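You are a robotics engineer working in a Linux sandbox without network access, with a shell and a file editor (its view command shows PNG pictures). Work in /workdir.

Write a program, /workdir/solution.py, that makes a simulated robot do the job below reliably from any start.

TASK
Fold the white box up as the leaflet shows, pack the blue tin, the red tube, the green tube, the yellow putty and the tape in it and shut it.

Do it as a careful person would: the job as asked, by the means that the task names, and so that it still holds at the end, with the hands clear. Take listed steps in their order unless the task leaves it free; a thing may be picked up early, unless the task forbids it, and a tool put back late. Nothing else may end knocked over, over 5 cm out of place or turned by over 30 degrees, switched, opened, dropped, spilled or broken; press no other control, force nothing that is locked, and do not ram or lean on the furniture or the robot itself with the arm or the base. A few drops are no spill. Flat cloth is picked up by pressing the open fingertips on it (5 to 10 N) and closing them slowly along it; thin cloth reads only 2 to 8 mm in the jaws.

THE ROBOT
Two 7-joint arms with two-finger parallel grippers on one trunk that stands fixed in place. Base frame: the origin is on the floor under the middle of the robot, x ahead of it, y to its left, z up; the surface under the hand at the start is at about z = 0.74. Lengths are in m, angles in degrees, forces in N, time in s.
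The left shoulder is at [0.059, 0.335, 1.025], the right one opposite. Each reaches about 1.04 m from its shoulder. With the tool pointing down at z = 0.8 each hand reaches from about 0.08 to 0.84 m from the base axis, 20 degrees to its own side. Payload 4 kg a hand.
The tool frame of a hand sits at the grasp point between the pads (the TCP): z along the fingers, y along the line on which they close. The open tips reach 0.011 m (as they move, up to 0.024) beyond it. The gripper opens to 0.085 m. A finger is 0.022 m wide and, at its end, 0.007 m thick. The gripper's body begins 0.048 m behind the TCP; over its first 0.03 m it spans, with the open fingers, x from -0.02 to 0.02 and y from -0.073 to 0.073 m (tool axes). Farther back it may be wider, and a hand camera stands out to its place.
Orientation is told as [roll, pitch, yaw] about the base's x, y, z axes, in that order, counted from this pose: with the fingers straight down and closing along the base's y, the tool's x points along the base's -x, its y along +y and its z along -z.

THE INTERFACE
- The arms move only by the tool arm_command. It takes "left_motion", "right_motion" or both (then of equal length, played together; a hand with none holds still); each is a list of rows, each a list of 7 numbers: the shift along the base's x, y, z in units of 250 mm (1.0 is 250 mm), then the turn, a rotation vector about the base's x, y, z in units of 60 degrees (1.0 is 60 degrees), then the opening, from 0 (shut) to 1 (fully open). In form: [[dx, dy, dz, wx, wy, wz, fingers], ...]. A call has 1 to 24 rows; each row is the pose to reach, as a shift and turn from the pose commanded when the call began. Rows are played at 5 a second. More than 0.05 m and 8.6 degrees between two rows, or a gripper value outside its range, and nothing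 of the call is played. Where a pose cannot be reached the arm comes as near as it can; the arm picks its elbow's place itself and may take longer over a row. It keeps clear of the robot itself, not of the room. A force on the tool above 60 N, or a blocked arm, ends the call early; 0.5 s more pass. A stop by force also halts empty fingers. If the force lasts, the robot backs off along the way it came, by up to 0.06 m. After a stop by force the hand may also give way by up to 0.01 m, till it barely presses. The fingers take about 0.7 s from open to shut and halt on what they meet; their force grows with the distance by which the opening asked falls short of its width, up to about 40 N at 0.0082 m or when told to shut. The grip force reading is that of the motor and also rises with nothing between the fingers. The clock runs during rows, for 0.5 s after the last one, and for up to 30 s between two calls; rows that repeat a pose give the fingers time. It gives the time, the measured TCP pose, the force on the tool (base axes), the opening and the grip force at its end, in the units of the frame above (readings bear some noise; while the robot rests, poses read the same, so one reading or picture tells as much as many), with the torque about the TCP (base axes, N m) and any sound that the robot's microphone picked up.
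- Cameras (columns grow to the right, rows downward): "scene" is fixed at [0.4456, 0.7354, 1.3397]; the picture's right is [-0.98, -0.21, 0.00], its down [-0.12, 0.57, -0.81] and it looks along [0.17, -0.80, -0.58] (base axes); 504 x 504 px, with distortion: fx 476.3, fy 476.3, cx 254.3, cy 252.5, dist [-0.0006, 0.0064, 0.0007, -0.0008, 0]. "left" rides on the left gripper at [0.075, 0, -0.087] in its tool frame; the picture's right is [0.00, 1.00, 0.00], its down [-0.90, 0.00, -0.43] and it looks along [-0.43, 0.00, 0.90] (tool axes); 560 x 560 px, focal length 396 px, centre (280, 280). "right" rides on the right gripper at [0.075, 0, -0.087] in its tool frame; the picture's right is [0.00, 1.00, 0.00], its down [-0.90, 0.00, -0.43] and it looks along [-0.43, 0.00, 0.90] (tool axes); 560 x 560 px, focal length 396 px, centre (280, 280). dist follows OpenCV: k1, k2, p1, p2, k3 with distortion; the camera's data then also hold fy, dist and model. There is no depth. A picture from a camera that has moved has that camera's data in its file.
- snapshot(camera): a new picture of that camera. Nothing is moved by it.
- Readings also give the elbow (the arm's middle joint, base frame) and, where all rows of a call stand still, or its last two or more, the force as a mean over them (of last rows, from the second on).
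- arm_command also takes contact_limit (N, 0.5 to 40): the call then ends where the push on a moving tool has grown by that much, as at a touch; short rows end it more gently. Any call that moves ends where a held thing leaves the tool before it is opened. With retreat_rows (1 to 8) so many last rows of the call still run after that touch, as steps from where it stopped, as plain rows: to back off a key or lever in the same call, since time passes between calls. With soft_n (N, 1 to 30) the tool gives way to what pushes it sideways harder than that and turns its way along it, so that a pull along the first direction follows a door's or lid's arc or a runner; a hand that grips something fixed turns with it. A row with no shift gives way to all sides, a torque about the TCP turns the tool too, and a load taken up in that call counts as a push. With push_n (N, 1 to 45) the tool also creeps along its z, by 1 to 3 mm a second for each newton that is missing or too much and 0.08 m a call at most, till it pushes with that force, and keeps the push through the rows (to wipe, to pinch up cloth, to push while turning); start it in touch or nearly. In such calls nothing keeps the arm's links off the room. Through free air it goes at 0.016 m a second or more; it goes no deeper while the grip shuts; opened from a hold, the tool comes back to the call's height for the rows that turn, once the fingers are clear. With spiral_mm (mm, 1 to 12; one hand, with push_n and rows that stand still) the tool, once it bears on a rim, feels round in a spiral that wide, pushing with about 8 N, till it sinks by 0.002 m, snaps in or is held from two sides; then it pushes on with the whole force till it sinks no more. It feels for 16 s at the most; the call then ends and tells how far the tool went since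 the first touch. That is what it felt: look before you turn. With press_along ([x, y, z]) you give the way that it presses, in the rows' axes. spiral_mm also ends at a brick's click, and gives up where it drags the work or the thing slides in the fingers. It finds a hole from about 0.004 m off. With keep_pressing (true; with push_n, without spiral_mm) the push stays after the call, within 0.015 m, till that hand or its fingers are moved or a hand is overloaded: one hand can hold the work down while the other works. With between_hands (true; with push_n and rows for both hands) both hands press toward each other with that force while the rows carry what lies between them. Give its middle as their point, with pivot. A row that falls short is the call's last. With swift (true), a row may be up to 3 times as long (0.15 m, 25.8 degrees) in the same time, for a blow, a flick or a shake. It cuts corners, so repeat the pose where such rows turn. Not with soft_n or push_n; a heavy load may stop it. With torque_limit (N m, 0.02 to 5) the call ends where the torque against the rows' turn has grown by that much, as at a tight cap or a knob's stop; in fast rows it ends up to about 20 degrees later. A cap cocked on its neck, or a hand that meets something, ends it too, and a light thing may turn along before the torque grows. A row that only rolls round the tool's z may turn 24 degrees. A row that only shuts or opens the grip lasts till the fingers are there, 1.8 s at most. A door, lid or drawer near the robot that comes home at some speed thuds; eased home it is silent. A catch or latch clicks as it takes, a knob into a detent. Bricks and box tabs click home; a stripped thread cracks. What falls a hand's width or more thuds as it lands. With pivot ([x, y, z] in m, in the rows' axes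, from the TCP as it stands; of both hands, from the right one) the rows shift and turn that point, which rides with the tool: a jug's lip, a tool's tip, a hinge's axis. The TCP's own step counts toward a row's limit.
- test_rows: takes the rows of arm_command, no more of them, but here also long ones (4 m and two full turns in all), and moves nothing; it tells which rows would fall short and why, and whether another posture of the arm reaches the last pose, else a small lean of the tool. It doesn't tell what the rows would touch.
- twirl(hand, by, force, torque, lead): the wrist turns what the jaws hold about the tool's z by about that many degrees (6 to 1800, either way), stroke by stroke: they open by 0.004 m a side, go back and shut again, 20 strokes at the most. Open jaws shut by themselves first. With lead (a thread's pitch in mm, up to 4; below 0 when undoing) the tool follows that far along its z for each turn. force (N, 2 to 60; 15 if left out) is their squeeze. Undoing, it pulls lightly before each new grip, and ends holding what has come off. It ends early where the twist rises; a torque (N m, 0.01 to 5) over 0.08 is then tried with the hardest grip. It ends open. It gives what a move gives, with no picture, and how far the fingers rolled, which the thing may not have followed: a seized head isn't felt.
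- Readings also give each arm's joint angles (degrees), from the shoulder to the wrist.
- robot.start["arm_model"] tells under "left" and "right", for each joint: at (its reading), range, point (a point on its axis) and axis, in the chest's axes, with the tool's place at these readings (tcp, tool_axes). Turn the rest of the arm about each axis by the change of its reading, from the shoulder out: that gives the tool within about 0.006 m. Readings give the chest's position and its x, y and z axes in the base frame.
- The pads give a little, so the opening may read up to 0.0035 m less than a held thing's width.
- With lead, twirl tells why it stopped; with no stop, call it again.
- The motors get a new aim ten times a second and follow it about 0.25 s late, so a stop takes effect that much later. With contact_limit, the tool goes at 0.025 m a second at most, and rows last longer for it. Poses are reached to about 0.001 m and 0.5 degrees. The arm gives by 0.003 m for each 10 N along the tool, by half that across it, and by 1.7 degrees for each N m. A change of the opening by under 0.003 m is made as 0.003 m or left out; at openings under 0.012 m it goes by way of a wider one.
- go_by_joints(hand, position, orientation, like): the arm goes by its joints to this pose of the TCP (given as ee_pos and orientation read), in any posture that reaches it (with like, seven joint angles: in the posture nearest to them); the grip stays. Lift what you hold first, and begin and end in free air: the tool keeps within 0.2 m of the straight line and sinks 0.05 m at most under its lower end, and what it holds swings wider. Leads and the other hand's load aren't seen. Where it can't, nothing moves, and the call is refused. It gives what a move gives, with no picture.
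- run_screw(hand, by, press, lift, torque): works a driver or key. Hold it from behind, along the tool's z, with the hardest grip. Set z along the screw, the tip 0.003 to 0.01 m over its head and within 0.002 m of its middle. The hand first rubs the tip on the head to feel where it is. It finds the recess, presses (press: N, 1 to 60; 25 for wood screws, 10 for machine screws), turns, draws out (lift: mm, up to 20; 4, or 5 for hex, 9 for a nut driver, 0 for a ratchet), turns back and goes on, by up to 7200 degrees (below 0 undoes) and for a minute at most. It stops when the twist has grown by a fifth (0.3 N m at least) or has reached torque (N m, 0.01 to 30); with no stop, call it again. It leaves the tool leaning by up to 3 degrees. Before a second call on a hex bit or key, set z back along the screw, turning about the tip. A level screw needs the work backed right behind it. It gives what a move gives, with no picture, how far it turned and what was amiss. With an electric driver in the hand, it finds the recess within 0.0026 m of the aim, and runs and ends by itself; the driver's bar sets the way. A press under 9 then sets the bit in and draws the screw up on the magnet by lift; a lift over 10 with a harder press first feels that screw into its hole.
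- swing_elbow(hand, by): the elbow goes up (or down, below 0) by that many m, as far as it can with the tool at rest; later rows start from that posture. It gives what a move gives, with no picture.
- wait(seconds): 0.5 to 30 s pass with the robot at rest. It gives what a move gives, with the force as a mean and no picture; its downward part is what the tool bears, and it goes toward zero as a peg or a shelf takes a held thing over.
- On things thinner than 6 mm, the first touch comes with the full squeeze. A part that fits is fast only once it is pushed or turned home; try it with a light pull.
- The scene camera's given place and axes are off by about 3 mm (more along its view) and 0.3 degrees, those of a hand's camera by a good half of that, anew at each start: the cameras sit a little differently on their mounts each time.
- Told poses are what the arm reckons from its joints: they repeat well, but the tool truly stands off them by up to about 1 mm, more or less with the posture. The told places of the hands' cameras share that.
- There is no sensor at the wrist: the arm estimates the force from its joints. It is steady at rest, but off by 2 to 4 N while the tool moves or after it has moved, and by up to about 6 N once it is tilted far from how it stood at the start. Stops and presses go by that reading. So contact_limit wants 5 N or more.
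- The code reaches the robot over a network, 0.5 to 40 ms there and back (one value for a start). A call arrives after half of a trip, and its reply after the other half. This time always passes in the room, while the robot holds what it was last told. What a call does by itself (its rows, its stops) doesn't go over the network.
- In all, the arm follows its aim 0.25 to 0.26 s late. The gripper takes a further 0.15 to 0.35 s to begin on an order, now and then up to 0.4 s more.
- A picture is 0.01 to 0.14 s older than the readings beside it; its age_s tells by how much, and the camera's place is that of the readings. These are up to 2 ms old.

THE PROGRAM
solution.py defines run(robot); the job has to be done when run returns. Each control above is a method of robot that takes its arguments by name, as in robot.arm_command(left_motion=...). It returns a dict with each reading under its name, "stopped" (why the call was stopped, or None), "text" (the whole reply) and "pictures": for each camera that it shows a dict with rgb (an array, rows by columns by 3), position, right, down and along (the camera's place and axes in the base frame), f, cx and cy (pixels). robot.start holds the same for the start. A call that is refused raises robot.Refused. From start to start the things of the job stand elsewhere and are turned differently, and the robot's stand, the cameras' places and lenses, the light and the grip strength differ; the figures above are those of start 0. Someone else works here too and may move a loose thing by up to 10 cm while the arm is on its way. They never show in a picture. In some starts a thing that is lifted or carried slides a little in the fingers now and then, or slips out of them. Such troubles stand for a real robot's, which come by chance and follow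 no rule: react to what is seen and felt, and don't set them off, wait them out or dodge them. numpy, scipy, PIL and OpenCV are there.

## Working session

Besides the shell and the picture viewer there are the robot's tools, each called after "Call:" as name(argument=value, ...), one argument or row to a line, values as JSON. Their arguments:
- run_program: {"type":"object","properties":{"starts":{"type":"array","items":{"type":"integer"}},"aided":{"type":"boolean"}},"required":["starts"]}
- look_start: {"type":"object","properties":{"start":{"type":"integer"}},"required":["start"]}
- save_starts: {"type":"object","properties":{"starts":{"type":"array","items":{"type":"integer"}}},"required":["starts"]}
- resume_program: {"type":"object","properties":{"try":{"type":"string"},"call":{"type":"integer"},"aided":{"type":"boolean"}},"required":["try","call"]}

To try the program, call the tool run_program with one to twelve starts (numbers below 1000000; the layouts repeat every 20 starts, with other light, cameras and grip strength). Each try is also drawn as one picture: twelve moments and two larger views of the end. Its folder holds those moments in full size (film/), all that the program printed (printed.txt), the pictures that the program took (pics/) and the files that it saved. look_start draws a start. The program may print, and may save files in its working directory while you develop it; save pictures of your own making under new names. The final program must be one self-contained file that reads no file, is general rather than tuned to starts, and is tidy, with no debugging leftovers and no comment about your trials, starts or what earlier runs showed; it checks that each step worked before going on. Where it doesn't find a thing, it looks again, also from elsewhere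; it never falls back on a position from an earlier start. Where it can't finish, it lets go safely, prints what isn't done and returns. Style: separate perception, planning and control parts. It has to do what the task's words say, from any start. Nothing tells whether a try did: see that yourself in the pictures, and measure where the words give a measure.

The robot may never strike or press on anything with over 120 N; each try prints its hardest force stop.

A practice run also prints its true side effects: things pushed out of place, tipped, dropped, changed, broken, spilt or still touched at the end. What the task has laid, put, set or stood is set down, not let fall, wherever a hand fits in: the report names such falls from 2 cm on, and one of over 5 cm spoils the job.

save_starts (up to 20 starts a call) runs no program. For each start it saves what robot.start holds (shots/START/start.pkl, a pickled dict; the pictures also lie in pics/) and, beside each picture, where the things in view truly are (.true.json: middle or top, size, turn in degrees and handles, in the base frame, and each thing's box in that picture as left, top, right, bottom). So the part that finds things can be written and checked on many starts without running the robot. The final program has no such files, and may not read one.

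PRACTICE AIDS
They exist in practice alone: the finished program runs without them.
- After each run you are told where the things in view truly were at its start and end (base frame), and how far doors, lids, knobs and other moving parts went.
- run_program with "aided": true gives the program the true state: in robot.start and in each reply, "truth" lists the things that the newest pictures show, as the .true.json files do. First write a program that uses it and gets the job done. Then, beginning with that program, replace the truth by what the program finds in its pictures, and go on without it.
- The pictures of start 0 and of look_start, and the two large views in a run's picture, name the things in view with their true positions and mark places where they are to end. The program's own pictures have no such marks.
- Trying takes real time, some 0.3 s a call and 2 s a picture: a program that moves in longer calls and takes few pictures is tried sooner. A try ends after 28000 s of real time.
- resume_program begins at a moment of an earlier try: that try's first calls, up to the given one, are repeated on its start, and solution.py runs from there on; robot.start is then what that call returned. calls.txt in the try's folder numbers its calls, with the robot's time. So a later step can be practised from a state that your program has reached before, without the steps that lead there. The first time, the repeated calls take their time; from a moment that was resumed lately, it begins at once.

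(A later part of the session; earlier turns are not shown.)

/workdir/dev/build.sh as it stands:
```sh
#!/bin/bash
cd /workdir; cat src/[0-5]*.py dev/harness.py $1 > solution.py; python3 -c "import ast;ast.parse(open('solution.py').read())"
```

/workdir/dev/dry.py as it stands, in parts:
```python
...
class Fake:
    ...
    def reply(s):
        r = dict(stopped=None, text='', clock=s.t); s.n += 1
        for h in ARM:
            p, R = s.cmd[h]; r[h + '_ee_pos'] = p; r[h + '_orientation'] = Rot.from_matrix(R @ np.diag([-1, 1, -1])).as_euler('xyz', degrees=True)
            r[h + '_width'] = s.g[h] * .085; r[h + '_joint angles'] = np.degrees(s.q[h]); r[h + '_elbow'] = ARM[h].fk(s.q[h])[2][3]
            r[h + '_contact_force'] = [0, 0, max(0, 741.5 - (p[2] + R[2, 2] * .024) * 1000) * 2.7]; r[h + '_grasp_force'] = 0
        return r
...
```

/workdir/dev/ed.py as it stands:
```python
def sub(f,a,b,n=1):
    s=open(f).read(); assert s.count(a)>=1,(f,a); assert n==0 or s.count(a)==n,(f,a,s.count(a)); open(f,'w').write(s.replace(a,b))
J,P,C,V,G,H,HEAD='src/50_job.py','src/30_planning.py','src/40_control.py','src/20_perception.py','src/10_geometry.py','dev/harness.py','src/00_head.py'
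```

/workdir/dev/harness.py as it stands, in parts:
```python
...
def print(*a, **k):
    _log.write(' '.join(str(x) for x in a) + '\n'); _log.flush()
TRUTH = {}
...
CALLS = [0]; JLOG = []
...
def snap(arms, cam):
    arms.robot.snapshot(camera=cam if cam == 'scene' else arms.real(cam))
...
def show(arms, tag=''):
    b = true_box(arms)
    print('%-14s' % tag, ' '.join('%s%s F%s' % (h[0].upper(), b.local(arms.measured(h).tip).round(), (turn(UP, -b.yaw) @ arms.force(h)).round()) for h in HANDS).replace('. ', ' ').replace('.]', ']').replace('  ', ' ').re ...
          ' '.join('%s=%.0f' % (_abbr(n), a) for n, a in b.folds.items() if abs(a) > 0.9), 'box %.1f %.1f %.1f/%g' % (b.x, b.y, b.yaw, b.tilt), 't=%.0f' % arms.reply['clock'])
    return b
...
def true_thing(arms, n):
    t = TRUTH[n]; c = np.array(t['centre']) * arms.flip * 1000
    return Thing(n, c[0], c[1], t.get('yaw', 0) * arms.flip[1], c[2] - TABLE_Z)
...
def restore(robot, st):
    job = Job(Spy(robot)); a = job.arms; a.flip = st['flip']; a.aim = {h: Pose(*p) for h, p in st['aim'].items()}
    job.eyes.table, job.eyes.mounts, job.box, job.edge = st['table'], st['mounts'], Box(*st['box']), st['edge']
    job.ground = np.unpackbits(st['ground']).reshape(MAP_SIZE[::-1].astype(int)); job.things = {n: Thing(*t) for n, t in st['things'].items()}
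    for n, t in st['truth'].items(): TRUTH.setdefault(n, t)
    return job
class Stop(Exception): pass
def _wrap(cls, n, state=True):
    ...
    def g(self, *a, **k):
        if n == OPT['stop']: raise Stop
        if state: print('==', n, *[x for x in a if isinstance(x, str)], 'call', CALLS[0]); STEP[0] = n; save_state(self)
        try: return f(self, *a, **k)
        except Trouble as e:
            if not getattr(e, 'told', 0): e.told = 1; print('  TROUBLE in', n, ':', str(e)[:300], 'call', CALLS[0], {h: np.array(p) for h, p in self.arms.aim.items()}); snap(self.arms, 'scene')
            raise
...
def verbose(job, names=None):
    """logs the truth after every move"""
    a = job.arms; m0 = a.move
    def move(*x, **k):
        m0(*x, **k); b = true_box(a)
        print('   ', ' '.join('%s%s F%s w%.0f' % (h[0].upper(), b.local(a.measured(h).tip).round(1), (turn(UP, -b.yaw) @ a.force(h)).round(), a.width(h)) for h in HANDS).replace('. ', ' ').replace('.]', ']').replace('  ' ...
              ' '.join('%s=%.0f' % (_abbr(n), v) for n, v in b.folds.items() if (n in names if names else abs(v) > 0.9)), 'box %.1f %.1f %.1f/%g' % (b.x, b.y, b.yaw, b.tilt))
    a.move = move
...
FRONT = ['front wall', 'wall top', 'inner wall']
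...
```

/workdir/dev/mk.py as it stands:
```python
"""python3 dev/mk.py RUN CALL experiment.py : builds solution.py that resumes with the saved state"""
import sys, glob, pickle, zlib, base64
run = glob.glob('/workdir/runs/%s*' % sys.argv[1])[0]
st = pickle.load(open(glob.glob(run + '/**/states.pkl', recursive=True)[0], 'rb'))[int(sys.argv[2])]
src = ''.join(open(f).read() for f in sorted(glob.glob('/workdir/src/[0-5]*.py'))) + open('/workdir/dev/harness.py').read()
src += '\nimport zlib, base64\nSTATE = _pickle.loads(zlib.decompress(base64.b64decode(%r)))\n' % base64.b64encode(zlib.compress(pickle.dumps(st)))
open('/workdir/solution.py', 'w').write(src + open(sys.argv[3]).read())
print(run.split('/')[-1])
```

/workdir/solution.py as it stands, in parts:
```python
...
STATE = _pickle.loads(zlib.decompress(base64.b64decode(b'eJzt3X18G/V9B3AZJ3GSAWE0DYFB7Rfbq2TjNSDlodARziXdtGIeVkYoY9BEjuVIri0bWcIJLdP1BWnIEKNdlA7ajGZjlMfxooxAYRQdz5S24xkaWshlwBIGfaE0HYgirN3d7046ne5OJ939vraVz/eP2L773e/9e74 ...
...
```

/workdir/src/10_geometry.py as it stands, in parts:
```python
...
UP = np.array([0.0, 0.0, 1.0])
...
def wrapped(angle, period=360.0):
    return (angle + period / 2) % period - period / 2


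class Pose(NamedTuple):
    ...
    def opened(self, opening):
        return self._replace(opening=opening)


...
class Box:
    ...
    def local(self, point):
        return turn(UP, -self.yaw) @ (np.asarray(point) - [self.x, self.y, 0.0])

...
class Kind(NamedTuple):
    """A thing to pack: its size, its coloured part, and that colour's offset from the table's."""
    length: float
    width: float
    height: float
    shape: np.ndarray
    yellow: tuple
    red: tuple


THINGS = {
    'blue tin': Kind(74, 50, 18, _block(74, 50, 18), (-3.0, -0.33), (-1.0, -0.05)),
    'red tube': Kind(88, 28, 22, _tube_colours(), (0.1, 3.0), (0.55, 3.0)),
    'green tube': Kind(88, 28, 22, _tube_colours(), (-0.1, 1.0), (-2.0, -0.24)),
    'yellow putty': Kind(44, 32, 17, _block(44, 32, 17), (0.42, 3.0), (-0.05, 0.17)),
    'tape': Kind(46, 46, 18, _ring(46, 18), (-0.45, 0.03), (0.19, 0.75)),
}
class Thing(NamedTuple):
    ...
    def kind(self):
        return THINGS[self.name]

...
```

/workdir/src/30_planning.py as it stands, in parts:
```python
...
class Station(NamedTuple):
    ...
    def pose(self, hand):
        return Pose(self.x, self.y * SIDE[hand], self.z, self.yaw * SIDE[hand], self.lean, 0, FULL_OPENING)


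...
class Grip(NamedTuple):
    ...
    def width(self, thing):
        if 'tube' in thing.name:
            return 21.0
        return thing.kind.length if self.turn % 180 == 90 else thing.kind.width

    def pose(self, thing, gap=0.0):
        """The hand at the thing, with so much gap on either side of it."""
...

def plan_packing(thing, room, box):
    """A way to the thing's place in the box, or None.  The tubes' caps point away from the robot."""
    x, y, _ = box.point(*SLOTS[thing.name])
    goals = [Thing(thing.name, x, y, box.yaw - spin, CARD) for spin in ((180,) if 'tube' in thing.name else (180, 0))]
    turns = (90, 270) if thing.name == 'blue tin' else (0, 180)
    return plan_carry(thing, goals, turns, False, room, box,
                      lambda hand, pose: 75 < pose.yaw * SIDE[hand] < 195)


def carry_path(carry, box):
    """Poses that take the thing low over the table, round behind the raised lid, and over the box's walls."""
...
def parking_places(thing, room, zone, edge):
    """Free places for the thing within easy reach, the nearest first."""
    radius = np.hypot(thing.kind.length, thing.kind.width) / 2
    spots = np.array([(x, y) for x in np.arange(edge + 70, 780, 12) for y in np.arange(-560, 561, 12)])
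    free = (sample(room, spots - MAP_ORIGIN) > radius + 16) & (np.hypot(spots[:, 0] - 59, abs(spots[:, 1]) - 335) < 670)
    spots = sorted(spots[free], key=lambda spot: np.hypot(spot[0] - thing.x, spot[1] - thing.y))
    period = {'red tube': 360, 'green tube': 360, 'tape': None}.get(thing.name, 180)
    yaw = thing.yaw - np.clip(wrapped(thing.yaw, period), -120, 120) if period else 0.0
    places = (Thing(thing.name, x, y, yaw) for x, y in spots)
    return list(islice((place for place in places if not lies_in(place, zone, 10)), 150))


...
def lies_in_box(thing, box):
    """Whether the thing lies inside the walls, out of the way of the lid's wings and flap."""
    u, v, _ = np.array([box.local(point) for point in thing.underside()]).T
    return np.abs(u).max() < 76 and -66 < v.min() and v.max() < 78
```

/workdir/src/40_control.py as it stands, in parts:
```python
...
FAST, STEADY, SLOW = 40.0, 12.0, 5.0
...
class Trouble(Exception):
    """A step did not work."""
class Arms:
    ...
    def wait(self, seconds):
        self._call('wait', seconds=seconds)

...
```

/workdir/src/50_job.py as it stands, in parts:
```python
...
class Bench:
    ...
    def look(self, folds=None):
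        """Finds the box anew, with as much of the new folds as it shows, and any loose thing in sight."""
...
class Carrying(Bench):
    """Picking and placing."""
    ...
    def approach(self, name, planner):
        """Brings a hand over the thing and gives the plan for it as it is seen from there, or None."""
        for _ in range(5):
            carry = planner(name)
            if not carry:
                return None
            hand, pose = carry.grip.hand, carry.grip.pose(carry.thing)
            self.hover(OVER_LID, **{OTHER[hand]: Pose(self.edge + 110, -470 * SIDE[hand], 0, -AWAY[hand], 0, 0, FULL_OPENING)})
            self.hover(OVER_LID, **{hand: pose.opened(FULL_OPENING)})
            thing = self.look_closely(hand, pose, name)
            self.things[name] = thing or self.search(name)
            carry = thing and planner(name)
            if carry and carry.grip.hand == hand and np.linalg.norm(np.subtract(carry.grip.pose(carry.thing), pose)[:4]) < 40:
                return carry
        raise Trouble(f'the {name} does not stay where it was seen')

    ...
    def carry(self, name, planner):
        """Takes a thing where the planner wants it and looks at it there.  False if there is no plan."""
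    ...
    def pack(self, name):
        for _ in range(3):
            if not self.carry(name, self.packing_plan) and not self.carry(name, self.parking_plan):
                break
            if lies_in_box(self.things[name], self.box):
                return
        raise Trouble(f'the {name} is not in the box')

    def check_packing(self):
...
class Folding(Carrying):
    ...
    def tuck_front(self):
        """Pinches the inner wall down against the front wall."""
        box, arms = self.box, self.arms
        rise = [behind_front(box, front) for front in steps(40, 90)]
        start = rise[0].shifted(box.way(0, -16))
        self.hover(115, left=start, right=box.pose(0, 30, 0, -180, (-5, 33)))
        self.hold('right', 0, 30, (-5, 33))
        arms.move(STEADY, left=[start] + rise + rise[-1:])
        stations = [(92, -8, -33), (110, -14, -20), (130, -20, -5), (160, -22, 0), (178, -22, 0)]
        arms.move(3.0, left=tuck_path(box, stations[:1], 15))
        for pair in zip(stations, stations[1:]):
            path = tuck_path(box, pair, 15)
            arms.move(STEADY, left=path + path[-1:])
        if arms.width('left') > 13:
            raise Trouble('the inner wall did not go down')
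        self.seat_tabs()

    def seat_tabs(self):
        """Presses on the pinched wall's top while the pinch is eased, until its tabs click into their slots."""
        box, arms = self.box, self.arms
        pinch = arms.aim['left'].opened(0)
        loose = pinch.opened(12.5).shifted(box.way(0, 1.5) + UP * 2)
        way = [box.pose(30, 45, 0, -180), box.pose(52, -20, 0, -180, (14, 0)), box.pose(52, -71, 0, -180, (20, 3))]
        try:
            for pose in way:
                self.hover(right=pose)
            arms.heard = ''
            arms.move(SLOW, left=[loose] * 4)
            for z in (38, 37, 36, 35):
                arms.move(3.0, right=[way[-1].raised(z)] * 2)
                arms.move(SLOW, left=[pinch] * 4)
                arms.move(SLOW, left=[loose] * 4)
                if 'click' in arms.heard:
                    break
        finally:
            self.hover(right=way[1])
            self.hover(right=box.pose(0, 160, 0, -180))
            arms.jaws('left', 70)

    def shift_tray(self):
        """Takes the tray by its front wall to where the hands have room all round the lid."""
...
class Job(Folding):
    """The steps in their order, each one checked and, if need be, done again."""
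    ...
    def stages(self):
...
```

```bash
cd /workdir; python3 - <<'EOF'
exec(open('dev/ed.py').read())
sub(G, '''    """A thing to pack: its size, its coloured part, and that colour's offset from the table's."""
    length: float
    width: float
    height: float
''', '''    """A thing to pack: its size, the turn that leaves it the same, its coloured part, and that colour against the table's."""
    length: float
    width: float
    period: float
''')
sub(G, "Kind(74, 50, 18, ", "Kind(74, 50, 180, ")
sub(G, "Kind(88, 28, 22, ", "Kind(88, 28, 360, ", 2)
sub(G, "Kind(44, 32, 17, ", "Kind(44, 32, 180, ")
sub(G, "Kind(46, 46, 18, ", "Kind(46, 46, 1, ")
sub(P, """    period = {'red tube': 360, 'green tube': 360, 'tape': None}.get(thing.name, 180)
    yaw = thing.yaw - np.clip(wrapped(thing.yaw, period), -120, 120) if period else 0.0
""", """    yaw = 0.0 if thing.name == 'tape' else thing.yaw - np.clip(wrapped(thing.yaw, thing.kind.period), -120, 120)
""")
sub(P, '''def plan_packing(thing, room, box):''', '''def refined(carry, thing):
    """The plan fitted to where the thing is seen now, or None if that is elsewhere."""
    spin = wrapped(thing.yaw - carry.thing.yaw, thing.kind.period)
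    if np.hypot(thing.x - carry.thing.x, thing.y - carry.thing.y) > 4 or abs(spin) > 6:
        return None
    return carry._replace(thing=thing._replace(yaw=carry.thing.yaw + spin))


def plan_packing(thing, room, box):''')
sub(J, """            carry = thing and planner(name)
            if carry and carry.grip.hand == hand and np.linalg.norm(np.subtract(carry.grip.pose(carry.thing), pose)[:4]) < 40:
                return carry
""", """            carry = thing and refined(carry, thing)
            if carry:
                return carry
""")
EOF
grep -n "\.height" src/*.py dev/*.py; cat > dev/e1.py <<'EOF'

def run(robot):
    job = restore(robot, STATE); verbose(job, FRONT)
    try: job.tuck_front()
    except Trouble: snap(job.arms, 'left'); snap(job.arms, 'right')
EOF
python3 dev/mk.py 055_start130 326 dev/e1.py
```

```text
055_start130
```

Call:
resume_program(
  try="055_start130",
  call=326,
  aided=true,
)

```text
start 130: the program ran to its end; ended at 667 s after 30 calls; force stops 0; side effects: none; picture: runs/057_start130/film.png
truly, at the start (base frame, m): white box middle [0.415, 0.078, 0.741], turned 145.0 degrees; blue tin middle [0.456, 0.401, 0.749], turned -78.0 degrees; white box inside top [0.414, 0.077, 0.742], turned 145.0 degrees; red tube middle [0.348, 0.34, 0.748], turned -34.0 degrees; green tube middle [0.409, -0.334, 0.748], turned 5.0 degrees; yellow putty middle [0.593, -0.204, 0.748], turned 117.0 degrees; tape middle [0.616, -0.332, 0.749], turned 129.0 degrees; white box left back ear middle [0.443, -0.064, 0.741], turned to 0.0 degrees (shut 90.0, open 0.0); white box left lid wing middle [0.378, -0.139, 0.741], turned to 0.0 degrees (shut 90.0, open 0.0); white box inner wall middle [0.505, 0.204, 0.741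], turned to -0.0 degrees (shut 90.0, open 0.0); white box left side middle [0.501, 0.017, 0.741], turned to -0.0 degrees (shut 90.0, open 0.0); white box wall top middle [0.489, 0.182, 0.741], turned to -0.0 degrees (shut 90.0, open 0.0); white box front wall middle [0.473, 0.16, 0.741], turned to -0.0 degrees (shut 90.0, open 0.0); white box right front ear middle [0.389, 0.222, 0.741], turned to -0.0 degrees (shut 90.0, open 0.0); white box back wall middle [0.357, -0.003, 0.741], turned to -0.0 degrees (shut 90.0, open 0.0); white box lid middle [0.302, -0.081, 0.741], turned to -0.0 degrees (shut 90.0, open 0.0)
truly, at the end (base frame, m): white box middle [0.343, 0.019, 0.741], turned 179.0 degrees; blue tin middle [0.456, 0.401, 0.749], turned -78.0 degrees; white box inside top [0.343, 0.018, 0.743], turned 179.0 degrees; red tube middle [0.348, 0.34, 0.748], turned -34.0 degrees; green tube middle [0.404, -0.357, 0.748], turned -1.0 degrees; tape middle [0.616, -0.332, 0.749], turned 129.0 degrees; white box left front ear middle [0.396, 0.091, 0.766], turned to 89.6 degrees (shut 90.0, open 0.0); white box wall top middle [0.344, 0.092, 0.79], turned to 88.4 degrees (shut 90.0, open 0.0); white box front wall middle [0.344, 0.095, 0.766], turned to 89.4 degrees (shut 90.0, open 0.0); white box inner wall middle [0.344, 0.089, 0.766], turned to 90.8 degrees (shut 90.0, open 0.0); white box left side middle [0.424, 0.018, 0.766], turned to 89.2 degrees (shut 90.0, open 0.0); white box right front ear middle [0.291, 0.093, 0.766], turned to 89.6 degrees (shut 90.0, open 0.0); white box lid middle [0.34, -0.176, 0.741], turned to 0.0 degrees (shut 90.0, open 0.0); white box back wall middle [0.341, -0.081, 0.741], turned to -0.0 degrees (shut 90.0, open 0.0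); white box left back ear middle [0.397, -0.058, 0.766], turned to 82.4 degrees (shut 90.0, open 0.0); white box right back ear middle [0.286, -0.057, 0.766], turned to 81.6 degrees (shut 90.0, open 0.0)
truly, parts that move: white box left back ear turns from 90 (shut) to 0 (open) degrees: 0 at the start, -17.6 to 139.8 on the way, 82.4 at the end; white box left lid wing turns from 90 (shut) to 0 (open) degrees: 0 at the start, 0 to 52.4 on the way, 22.4 at the end; white box inner wall turns from 90 (shut) to 0 (open) degrees: -0 at the start, -0 to 124 on the way, 90.8 at the end; white box left side turns from 90 (shut) to 0 (open) degrees: -0 at the start, -0 to 143.6 on the way, 89.2 at the end; white box wall top turns from 90 (shut) to 0 (open) degrees: -0 at the start, -4 to 89.1 on the way, 88.4 at the end; white box front wall turns from 90 (shut) to 0 (open) degrees: -0 at the start, -2.5 to 90.7 on the way, 89.4 at the end; white box right front ear turns from 90 (shut) to 0 (open) degrees: -0 at the start, -18.4 to 142.8 on the way, 89.6 at the end; white box back wall turns from 90 (shut) to 0 (open) degrees: -0 at the start, -2 to 1.5 on the way, -0 at the end
```

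```bash
cd /workdir; cut -c1-200 $(ls -d runs/* | tail -1)/log.txt; grep -B3 "== tuck_front call 326" runs/055_start130/log.txt | cut -c1-200
```

```text
== tuck_front call 0
    L[-39.3 -82.6 113.8] F[1 3 1] w81 R[ 1.3 29.6 113.7] F[ 0 -1 -0] w0 FRONT=50 TOP=26 INNER=68 box 345.1 19.1 180.7/0
    L[-39.1 -82.7 114.1] F[2 4 1] w81 R[ 1.5 29 74 ] F[-0 -0 -0] w0 FRONT=50 TOP=26 INNER=68 box 345.1 19.1 180.7/0
    L[-39.2 -82.7 114.1] F[2 4 1] w81 R[ 1.3 30 7.3] F[ 0 -1 -1] w0 FRONT=50 TOP=26 INNER=68 box 345.1 19.1 180.7/0
    L[-38.9 -82.5 114.2] F[2 4 1] w81 R[ 1.5 30 3.7] F[ 3 4 21] w0 FRONT=50 TOP=26 INNER=68 box 345.1 19.2 180.7/0
    L[-39.5 -39.1 52.2] F[2 1 0] w81 R[ 1.4 29.9 3.7] F[ 3 4 21] w0 FRONT=86 TOP=26 INNER=68 box 345.2 19.4 180.7/0
    L[-37.7 -58.5 40.7] F[1 2 1] w43 R[ 1.4 30 3.7] F[ 3 3 21] w0 FRONT=88 TOP=26 INNER=70 box 345.2 19.5 180.7/0
    L[-37.7 -60.2 36.4] F[0 1 2] w37 R[ 1.4 30 3.7] F[ 3 3 21] w0 FRONT=87 TOP=32 INNER=84 box 345.2 19.6 180.6/0
    L[-38.9 -62.8 33.8] F[0 0 6] w27 R[ 1.3 29.9 3.7] F[ 3 3 21] w0 FRONT=91 TOP=35 INNER=100 box 345.3 19.5 180.6/0
    L[-39.5 -69.4 28.8] F[-0 -1 12] w16 R[ 1.4 29.7 3.7] F[ 3 3 21] w0 FRONT=90 TOP=47 INNER=114 box 345.3 19.4 180.6/0
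    L[-39.7 -73.1 22 ] F[-0 -1 7] w8 R[ 1.5 29.9 3.7] F[ 3 3 21] w0 FRONT=91 TOP=55 INNER=124 box 345.5 19.6 180.6/0
    L[-40 -73.2 22 ] F[-0 -1 7] w8 R[ 2 30.4 73.9] F[ 1 -1 -2] w0 FRONT=90 TOP=56 INNER=123 box 345.5 19.4 180.7/0
    L[-39.5 -73.3 22 ] F[-1 -1 8] w8 R[31.5 45.4 74.1] F[-1 -1 1] w0 FRONT=90 TOP=56 INNER=123 box 345.9 19.3 180.6/0
    L[-39.5 -73.2 21.9] F[-0 -1 9] w8 R[ 55.3 -19.1 74 ] F[-1 -1 -0] w0 FRONT=90 TOP=57 INNER=123 box 346.0 19.4 180.6/0
    L[-39.5 -73.4 21.9] F[-0 -1 7] w8 R[ 55.6 -70.3 73.8] F[-2 -1 0] w0 FRONT=90 TOP=57 INNER=123 box 346.0 19.2 180.6/0
    L[-40 -71.6 21.3] F[-1 -0 1] w13 R[ 54.1 -70.4 74 ] F[-1 0 0] w0 FRONT=90 TOP=51 INNER=119 box 344.9 20.0 181.2/0
   ~~ descent r [ 54. -70.  38.] 0.3 from inner wall
    L[-39.9 -73.8 21.4] F[-2 -4 -0] w14 R[ 54.3 -74.7 55 ] F[ 3 5 38] w0 FRONT=89 TOP=74 INNER=100 box 345.0 19.0 181.0/5
    L[-40.1 -73.1 20 ] F[-2 -2 2] w9 R[ 53.9 -69.7 53.1] F[ 3 11 35] w0 FRONT=90 TOP=83 INNER=98 box 345.0 20.0 181.0/2
   !! heard: click, click
    L[-38.9 -76.4 19.8] F[-3 -3 -1] w13 R[ 54.8 -74.7 52.3] F[ 1 4 29] w0 FRONT=90 TOP=89 INNER=91 box 342.0 18.0 178.0/9
    L[-39.5 -73.6 20.9] F[-4 -1 1] w12 R[ 54.7 -69.7 73.7] F[-1 1 -1] w0 FRONT=89 TOP=88 INNER=91 box 343.2 18.9 179.6/0
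    L[-39.6 -73.6 20.9] F[-4 -0 1] w12 R[ 53 -18.7 74 ] F[-1 -1 -0] w0 FRONT=89 TOP=88 INNER=91 box 343.1 19.0 179.6/0
    L[-39.7 -73.4 21 ] F[-3 -0 3] w12 R[ -6.4 160.3 74.2] F[-2 -0 0] w0 FRONT=89 TOP=88 INNER=91 box 343.0 19.1 179.5/0
    L[-39.6 -73.5 20.8] F[-3 -0 3] w69 R[ -5.8 159.5 73.9] F[-2 -1 0] w0 FRONT=89 TOP=88 INNER=91 box 343.0 19.1 179.5/0
== roll_front call 296
   !! stopped in row 5 (left hand): the held thing left the tool; the commanded pose is now the measured one
  look true 96 19 180.8/0 err [-2.3  0.2  0.6] FRONT=50 TOP=26 INNER=68 t=621
== tuck_front call 326
```

```bash
cd /workdir; python3 - <<'EOF'
exec(open('dev/ed.py').read())
sub(J, """        if arms.width('left') > 13:""", """        arms.wait(1)
        if arms.width('left') > 13:""")
sub(J, "box.pose(52, -71, 0, -180, (20, 3))]", "box.pose(52, -70, 0, -180, (20, -2))]")
EOF
cat > dev/e1.py <<'EOF'

def run(robot):
    job = restore(robot, STATE); s0 = job.seat_tabs; m0 = job.arms.move; OPT['descents'] = 0
    def seat():
        verbose(job, FRONT); m1 = job.arms.move
        def m(*a, **k):
            m1(*a, **k)
            if 'click' in job.arms.reply['text']: snap(job.arms, 'scene'); snap(job.arms, 'left'); print(TRUTH['white box'])
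        job.arms.move = m; s0(); job.arms.move = m0
    job.seat_tabs = seat
    job.tuck_front(); job.look(job.stages()[7].folds); job.shift_tray(); show(job.arms)
EOF
python3 dev/mk.py 055_start130 326 dev/e1.py
```

```text
055_start130
```

Call:
resume_program(
  try="055_start130",
  call=326,
  aided=true,
)

```text
start 130: the program ran to its end; ended at 693 s after 54 calls; force stops 0; side effects: none; picture: runs/058_start130/film.png
truly, at the start (base frame, m): white box middle [0.415, 0.078, 0.741], turned 145.0 degrees; blue tin middle [0.456, 0.401, 0.749], turned -78.0 degrees; white box inside top [0.414, 0.077, 0.742], turned 145.0 degrees; red tube middle [0.348, 0.34, 0.748], turned -34.0 degrees; green tube middle [0.409, -0.334, 0.748], turned 5.0 degrees; yellow putty middle [0.593, -0.204, 0.748], turned 117.0 degrees; tape middle [0.616, -0.332, 0.749], turned 129.0 degrees; white box left back ear middle [0.443, -0.064, 0.741], turned to 0.0 degrees (shut 90.0, open 0.0); white box left lid wing middle [0.378, -0.139, 0.741], turned to 0.0 degrees (shut 90.0, open 0.0); white box inner wall middle [0.505, 0.204, 0.741], turned to -0.0 degrees (shut 90.0, open 0.0); white box left side middle [0.501, 0.017, 0.741], turned to -0.0 degrees (shut 90.0, open 0.0); white box wall top middle [0.489, 0.182, 0.741], turned to -0.0 degrees (shut 90.0, open 0.0); white box front wall middle [0.473, 0.16, 0.741], turned to -0.0 degrees (shut 90.0, open 0.0); white box right front ear middle [0.389, 0.222, 0.741], turned to -0.0 degrees (shut 90.0, open 0.0); white box back wall middle [0.357, -0.003, 0.741], turned to -0.0 degrees (shut 90.0, open 0.0); white box lid middle [0.302, -0.081, 0.741], turned to -0.0 degrees (shut 90.0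, open 0.0)
truly, at the end (base frame, m): white box middle [0.377, 0.085, 0.741], turned -180.0 degrees; blue tin middle [0.456, 0.401, 0.749], turned -78.0 degrees; white box inside top [0.377, 0.084, 0.742], turned -180.0 degrees; red tube middle [0.348, 0.34, 0.748], turned -34.0 degrees; green tube middle [0.404, -0.357, 0.748], turned -1.0 degrees; yellow putty middle [0.593, -0.204, 0.748], turned 117.0 degrees; tape middle [0.616, -0.332, 0.749], turned 129.0 degrees; white box wall top middle [0.377, 0.158, 0.79], turned to 89.0 degrees (shut 90.0, open 0.0); white box right back ear middle [0.322, 0.008, 0.766], turned to 81.5 degrees (shut 90.0, open 0.0); white box left back ear middle [0.432, 0.009, 0.766], turned to 82.4 degrees (shut 90.0, open 0.0); white box right side middle [0.296, 0.085, 0.766], turned to 89.4 degrees (shut 90.0, open 0.0); white box left side middle [0.459, 0.085, 0.766], turned to 89.4 degrees (shut 90.0, open 0.0); white box inner wall middle [0.377, 0.155, 0.766], turned to 90.2 degrees (shut 90.0, open 0.0); white box front wall middle [0.377, 0.161, 0.766], turned to 89.4 degrees (shut 90.0, open 0.0); white box left front ear middle [0.43, 0.158, 0.766], turned to 89.6 degrees (shut 90.0, open 0.0); white box left lid wing middle [0.472, -0.114, 0.748], turned to 22.5 degrees (shut 90.0, open 0.0)
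truly, parts that move: white box left back ear turns from 90 (shut) to 0 (open) degrees: 0 at the start, 0 to 82.5 on the way, 82.4 at the end; white box left lid wing turns from 90 (shut) to 0 (open) degrees: 0 at the start, 0 to 22.5 on the way, 22.5 at the end; white box inner wall turns from 90 (shut) to 0 (open) degrees: -0 at the start, -0 to 123.9 on the way, 90.2 at the end; white box left side turns from 90 (shut) to 0 (open) degrees: -0 at the start, -0 to 89.4 on the way, 89.4 at the end; white box wall top turns from 90 (shut) to 0 (open) degrees: -0 at the start, -0 to 92.2 on the way, 89 at the end; white box front wall turns from 90 (shut) to 0 (open) degrees: -0 at the start, -0 to 90.6 on the way, 89.4 at the end; white box right front ear turns from 90 (shut) to 0 (open) degrees: -0 at the start, -0 to 90 on the way, 89.6 at the end; white box back wall turns from 90 (shut) to 0 (open) degrees: -0 at the start, -2.8 to 0.2 on the way, 0 at the end
```

```bash
cd /workdir; d=$(ls -d runs/* | tail -1); cut -c1-300 $d/log.txt; ls $d/pics | grep png | tail -8
```

```text
== tuck_front call 0
    L[-39.6 -73.3 21.3] F[-2 1 6] w8 R[ 1.6 30.8 73.6] F[ 1 -3 -0] w0 FRONT=90 TOP=56 INNER=123 box 345.4 19.5 180.7/0
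    L[-39.5 -73.4 21.2] F[-3 1 7] w8 R[31.5 44.9 73.9] F[-2 -0 0] w0 FRONT=90 TOP=56 INNER=123 box 345.5 19.3 180.8/0
    L[-39.5 -73.4 21.2] F[-3 1 7] w8 R[ 54.9 -19.1 73.7] F[-1 0 -0] w0 FRONT=90 TOP=57 INNER=123 box 345.5 19.4 180.8/0
    L[-39.5 -73.3 21.2] F[-3 1 6] w8 R[ 55.3 -69.8 73.6] F[-1 -0 1] w0 FRONT=90 TOP=57 INNER=123 box 345.5 19.4 180.8/0
    L[-39.1 -71.3 21.5] F[-4 0 1] w13 R[ 55.2 -68.3 73.7] F[-1 -1 -1] w0 FRONT=90 TOP=51 INNER=119 box 345.4 20.7 180.9/0
    L[-39.9 -71.8 21.1] F[-4 -3 1] w13 R[ 54.3 -69.7 53.7] F[ 3 8 36] w0 FRONT=89 TOP=75 INNER=98 box 345.0 21.0 181.0/2
    L[-39.8 -73.6 20.8] F[-2 -4 4] w8 R[ 54.3 -69 53.8] F[ 3 10 36] w0 FRONT=90 TOP=73 INNER=107 box 345.0 20.0 181.0/1
   !! heard: click, click
    L[-39.7 -73.2 20.7] F[-6 -3 -1] w13 R[ 54.4 -71.3 52 ] F[ 1 4 32] w0 FRONT=90 TOP=92 INNER=88 box 344.0 20.0 180.0/5
{'name': 'white box', 'centre': [0.344, 0.02, 0.747], 'size': [0.162, 0.151, 0.002], 'yaw': 180.0, 'tilt': 5, 'foot_top_z': [0.74, 0.754], 'stamp': 27}
    L[-39.9 -72.9 21.6] F[-4 2 1] w13 R[ 54.1 -69.2 73.5] F[-1 -0 -1] w0 FRONT=89 TOP=91 INNER=88 box 344.1 19.2 180.2/0
    L[-39.9 -72.9 21.7] F[-3 2 1] w13 R[ 54 -18.8 73.4] F[-0 -1 0] w0 FRONT=89 TOP=91 INNER=88 box 344.1 19.2 180.2/0
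    L[-40 -72.8 21.7] F[-2 2 1] w13 R[ -3 160.7 74.1] F[-0 -1 -0] w0 FRONT=89 TOP=91 INNER=88 box 343.9 19.3 180.1/0
    L[-39.9 -72.9 21.5] F[-2 2 1] w70 R[ -2.9 160.1 73.9] F[-1 -2 -0] w0 FRONT=89 TOP=91 INNER=88 box 343.9 19.3 180.1/0
  look true 95 19 179.9/0 err [ 0.7  1.5 -0.1] FRONT=89 TOP=91 INNER=88 NS=89 NFE=90 FS=89 FFE=90 t=676
== shift_tray call 41
  look true 128 85 180.0/0 err [ 0.9  1.2 -0.1]  t=693
               L[ -1 20 259] F[-2 -2 2] R[-26 210 258] F[-1 1 2] FRONT=89 TOP=89 INNER=90 FLAP=17 NS=89 NFE=90 NBE=82 NW=34 FS=89 FFE=90 FBE=82 FW=22 box 377.2 84.9 180.0/0 t=693
374_right.png
401_scene.png
402_left.png
415_left.png
416_right.png
428_left.png
429_right.png
```

```bash
cd /workdir; python3 - <<'EOF'
exec(open('dev/ed.py').read())
sub(J, """        for _ in range(3):
            if not self.carry(name, self.packing_plan) and not self.carry(name, self.parking_plan):
                break
            if lies_in_box(self.things[name], self.box):
                return
        raise Trouble(f'the {name} is not in the box')
""", """        for _ in range(3):
            self.carry(name, self.packing_plan)
            if lies_in_box(self.things[name], self.box):
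                return
            self.carry(name, self.parking_plan)
        raise Trouble(f'the {name} is not in the box')
""")
EOF
cat > dev/drop.py <<'EOF'

import random as _random
DROPPED = set(); _set0 = Carrying.set_down
def where(job, name):
    t = TRUTH[name]; th = true_thing(job.arms, name); p = job.box.local([th.x, th.y, th.z])
    return '%s at u%.0f v%.0f z%.0f yaw %.0f tilt %s%s' % (name, *p, wrapped(th.yaw - job.box.yaw + 180), t.get('tilt'), ' STALE' if t['stamp'] < CALLS[0] - 3 else '')
def _set_down(self, carry):
    name = carry.thing.name
    if STEP[0] != 'pack' or name in DROPPED or carry.goal.z == 0: return _set0(self, carry)
    DROPPED.add(name); arms, hand = self.arms, carry.grip.hand; width = arms.width(hand)
    path = [pose.opened(arms.aim[hand].opening) for pose in carry_path(carry, self.box)]
    near = [k for k, p in enumerate(path) if np.abs(self.box.local(p.tip)[:2]).max() < 135]
    k = _random.choice(near); arms.move(STEADY, **{hand: path[0]}); arms.carrying = None
    # the jaws lag by about two rows
    rows = path[:max(k - 1, 1)] + [p.opened(width + 12) for p in path[max(k - 1, 1):k + 3]]
    arms.move(25.0, **{hand: rows}); arms.wait(1); snap(arms, 'scene')
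    print('  DROP from', self.box.local(path[k].tip).round(), '->', where(self, name)); raise Trouble('drop')
Carrying.set_down = _set_down
_attempt0 = Job.attempt
def _attempt(self, stage):
    try: _attempt0(self, stage)
    except Trouble as e:
        if not stage.title.startswith('pack'): raise
        print('  GAVE UP', where(self, stage.title[9:]), 'call', CALLS[0])
Job.attempt = _attempt
EOF
python3 - <<'EOF'
exec(open('/workdir/dev/ed.py').read())
import os; os.chdir('/workdir')
sub(H, "if not getattr(e, 'told', 0): e.told = 1;", "if not getattr(e, 'told', 0) and str(e) != 'drop': e.told = 1;")
sub(H, "'call', CALLS[0], {h: np.array(p) for h, p in self.arms.aim.items()}); snap", "'call', CALLS[0], '' if n == 'pack' else {h: np.array(p) for h, p in self.arms.aim.items()}); snap")
EOF
dev/build.sh dev/drop.py
```

```text
(no output)
```

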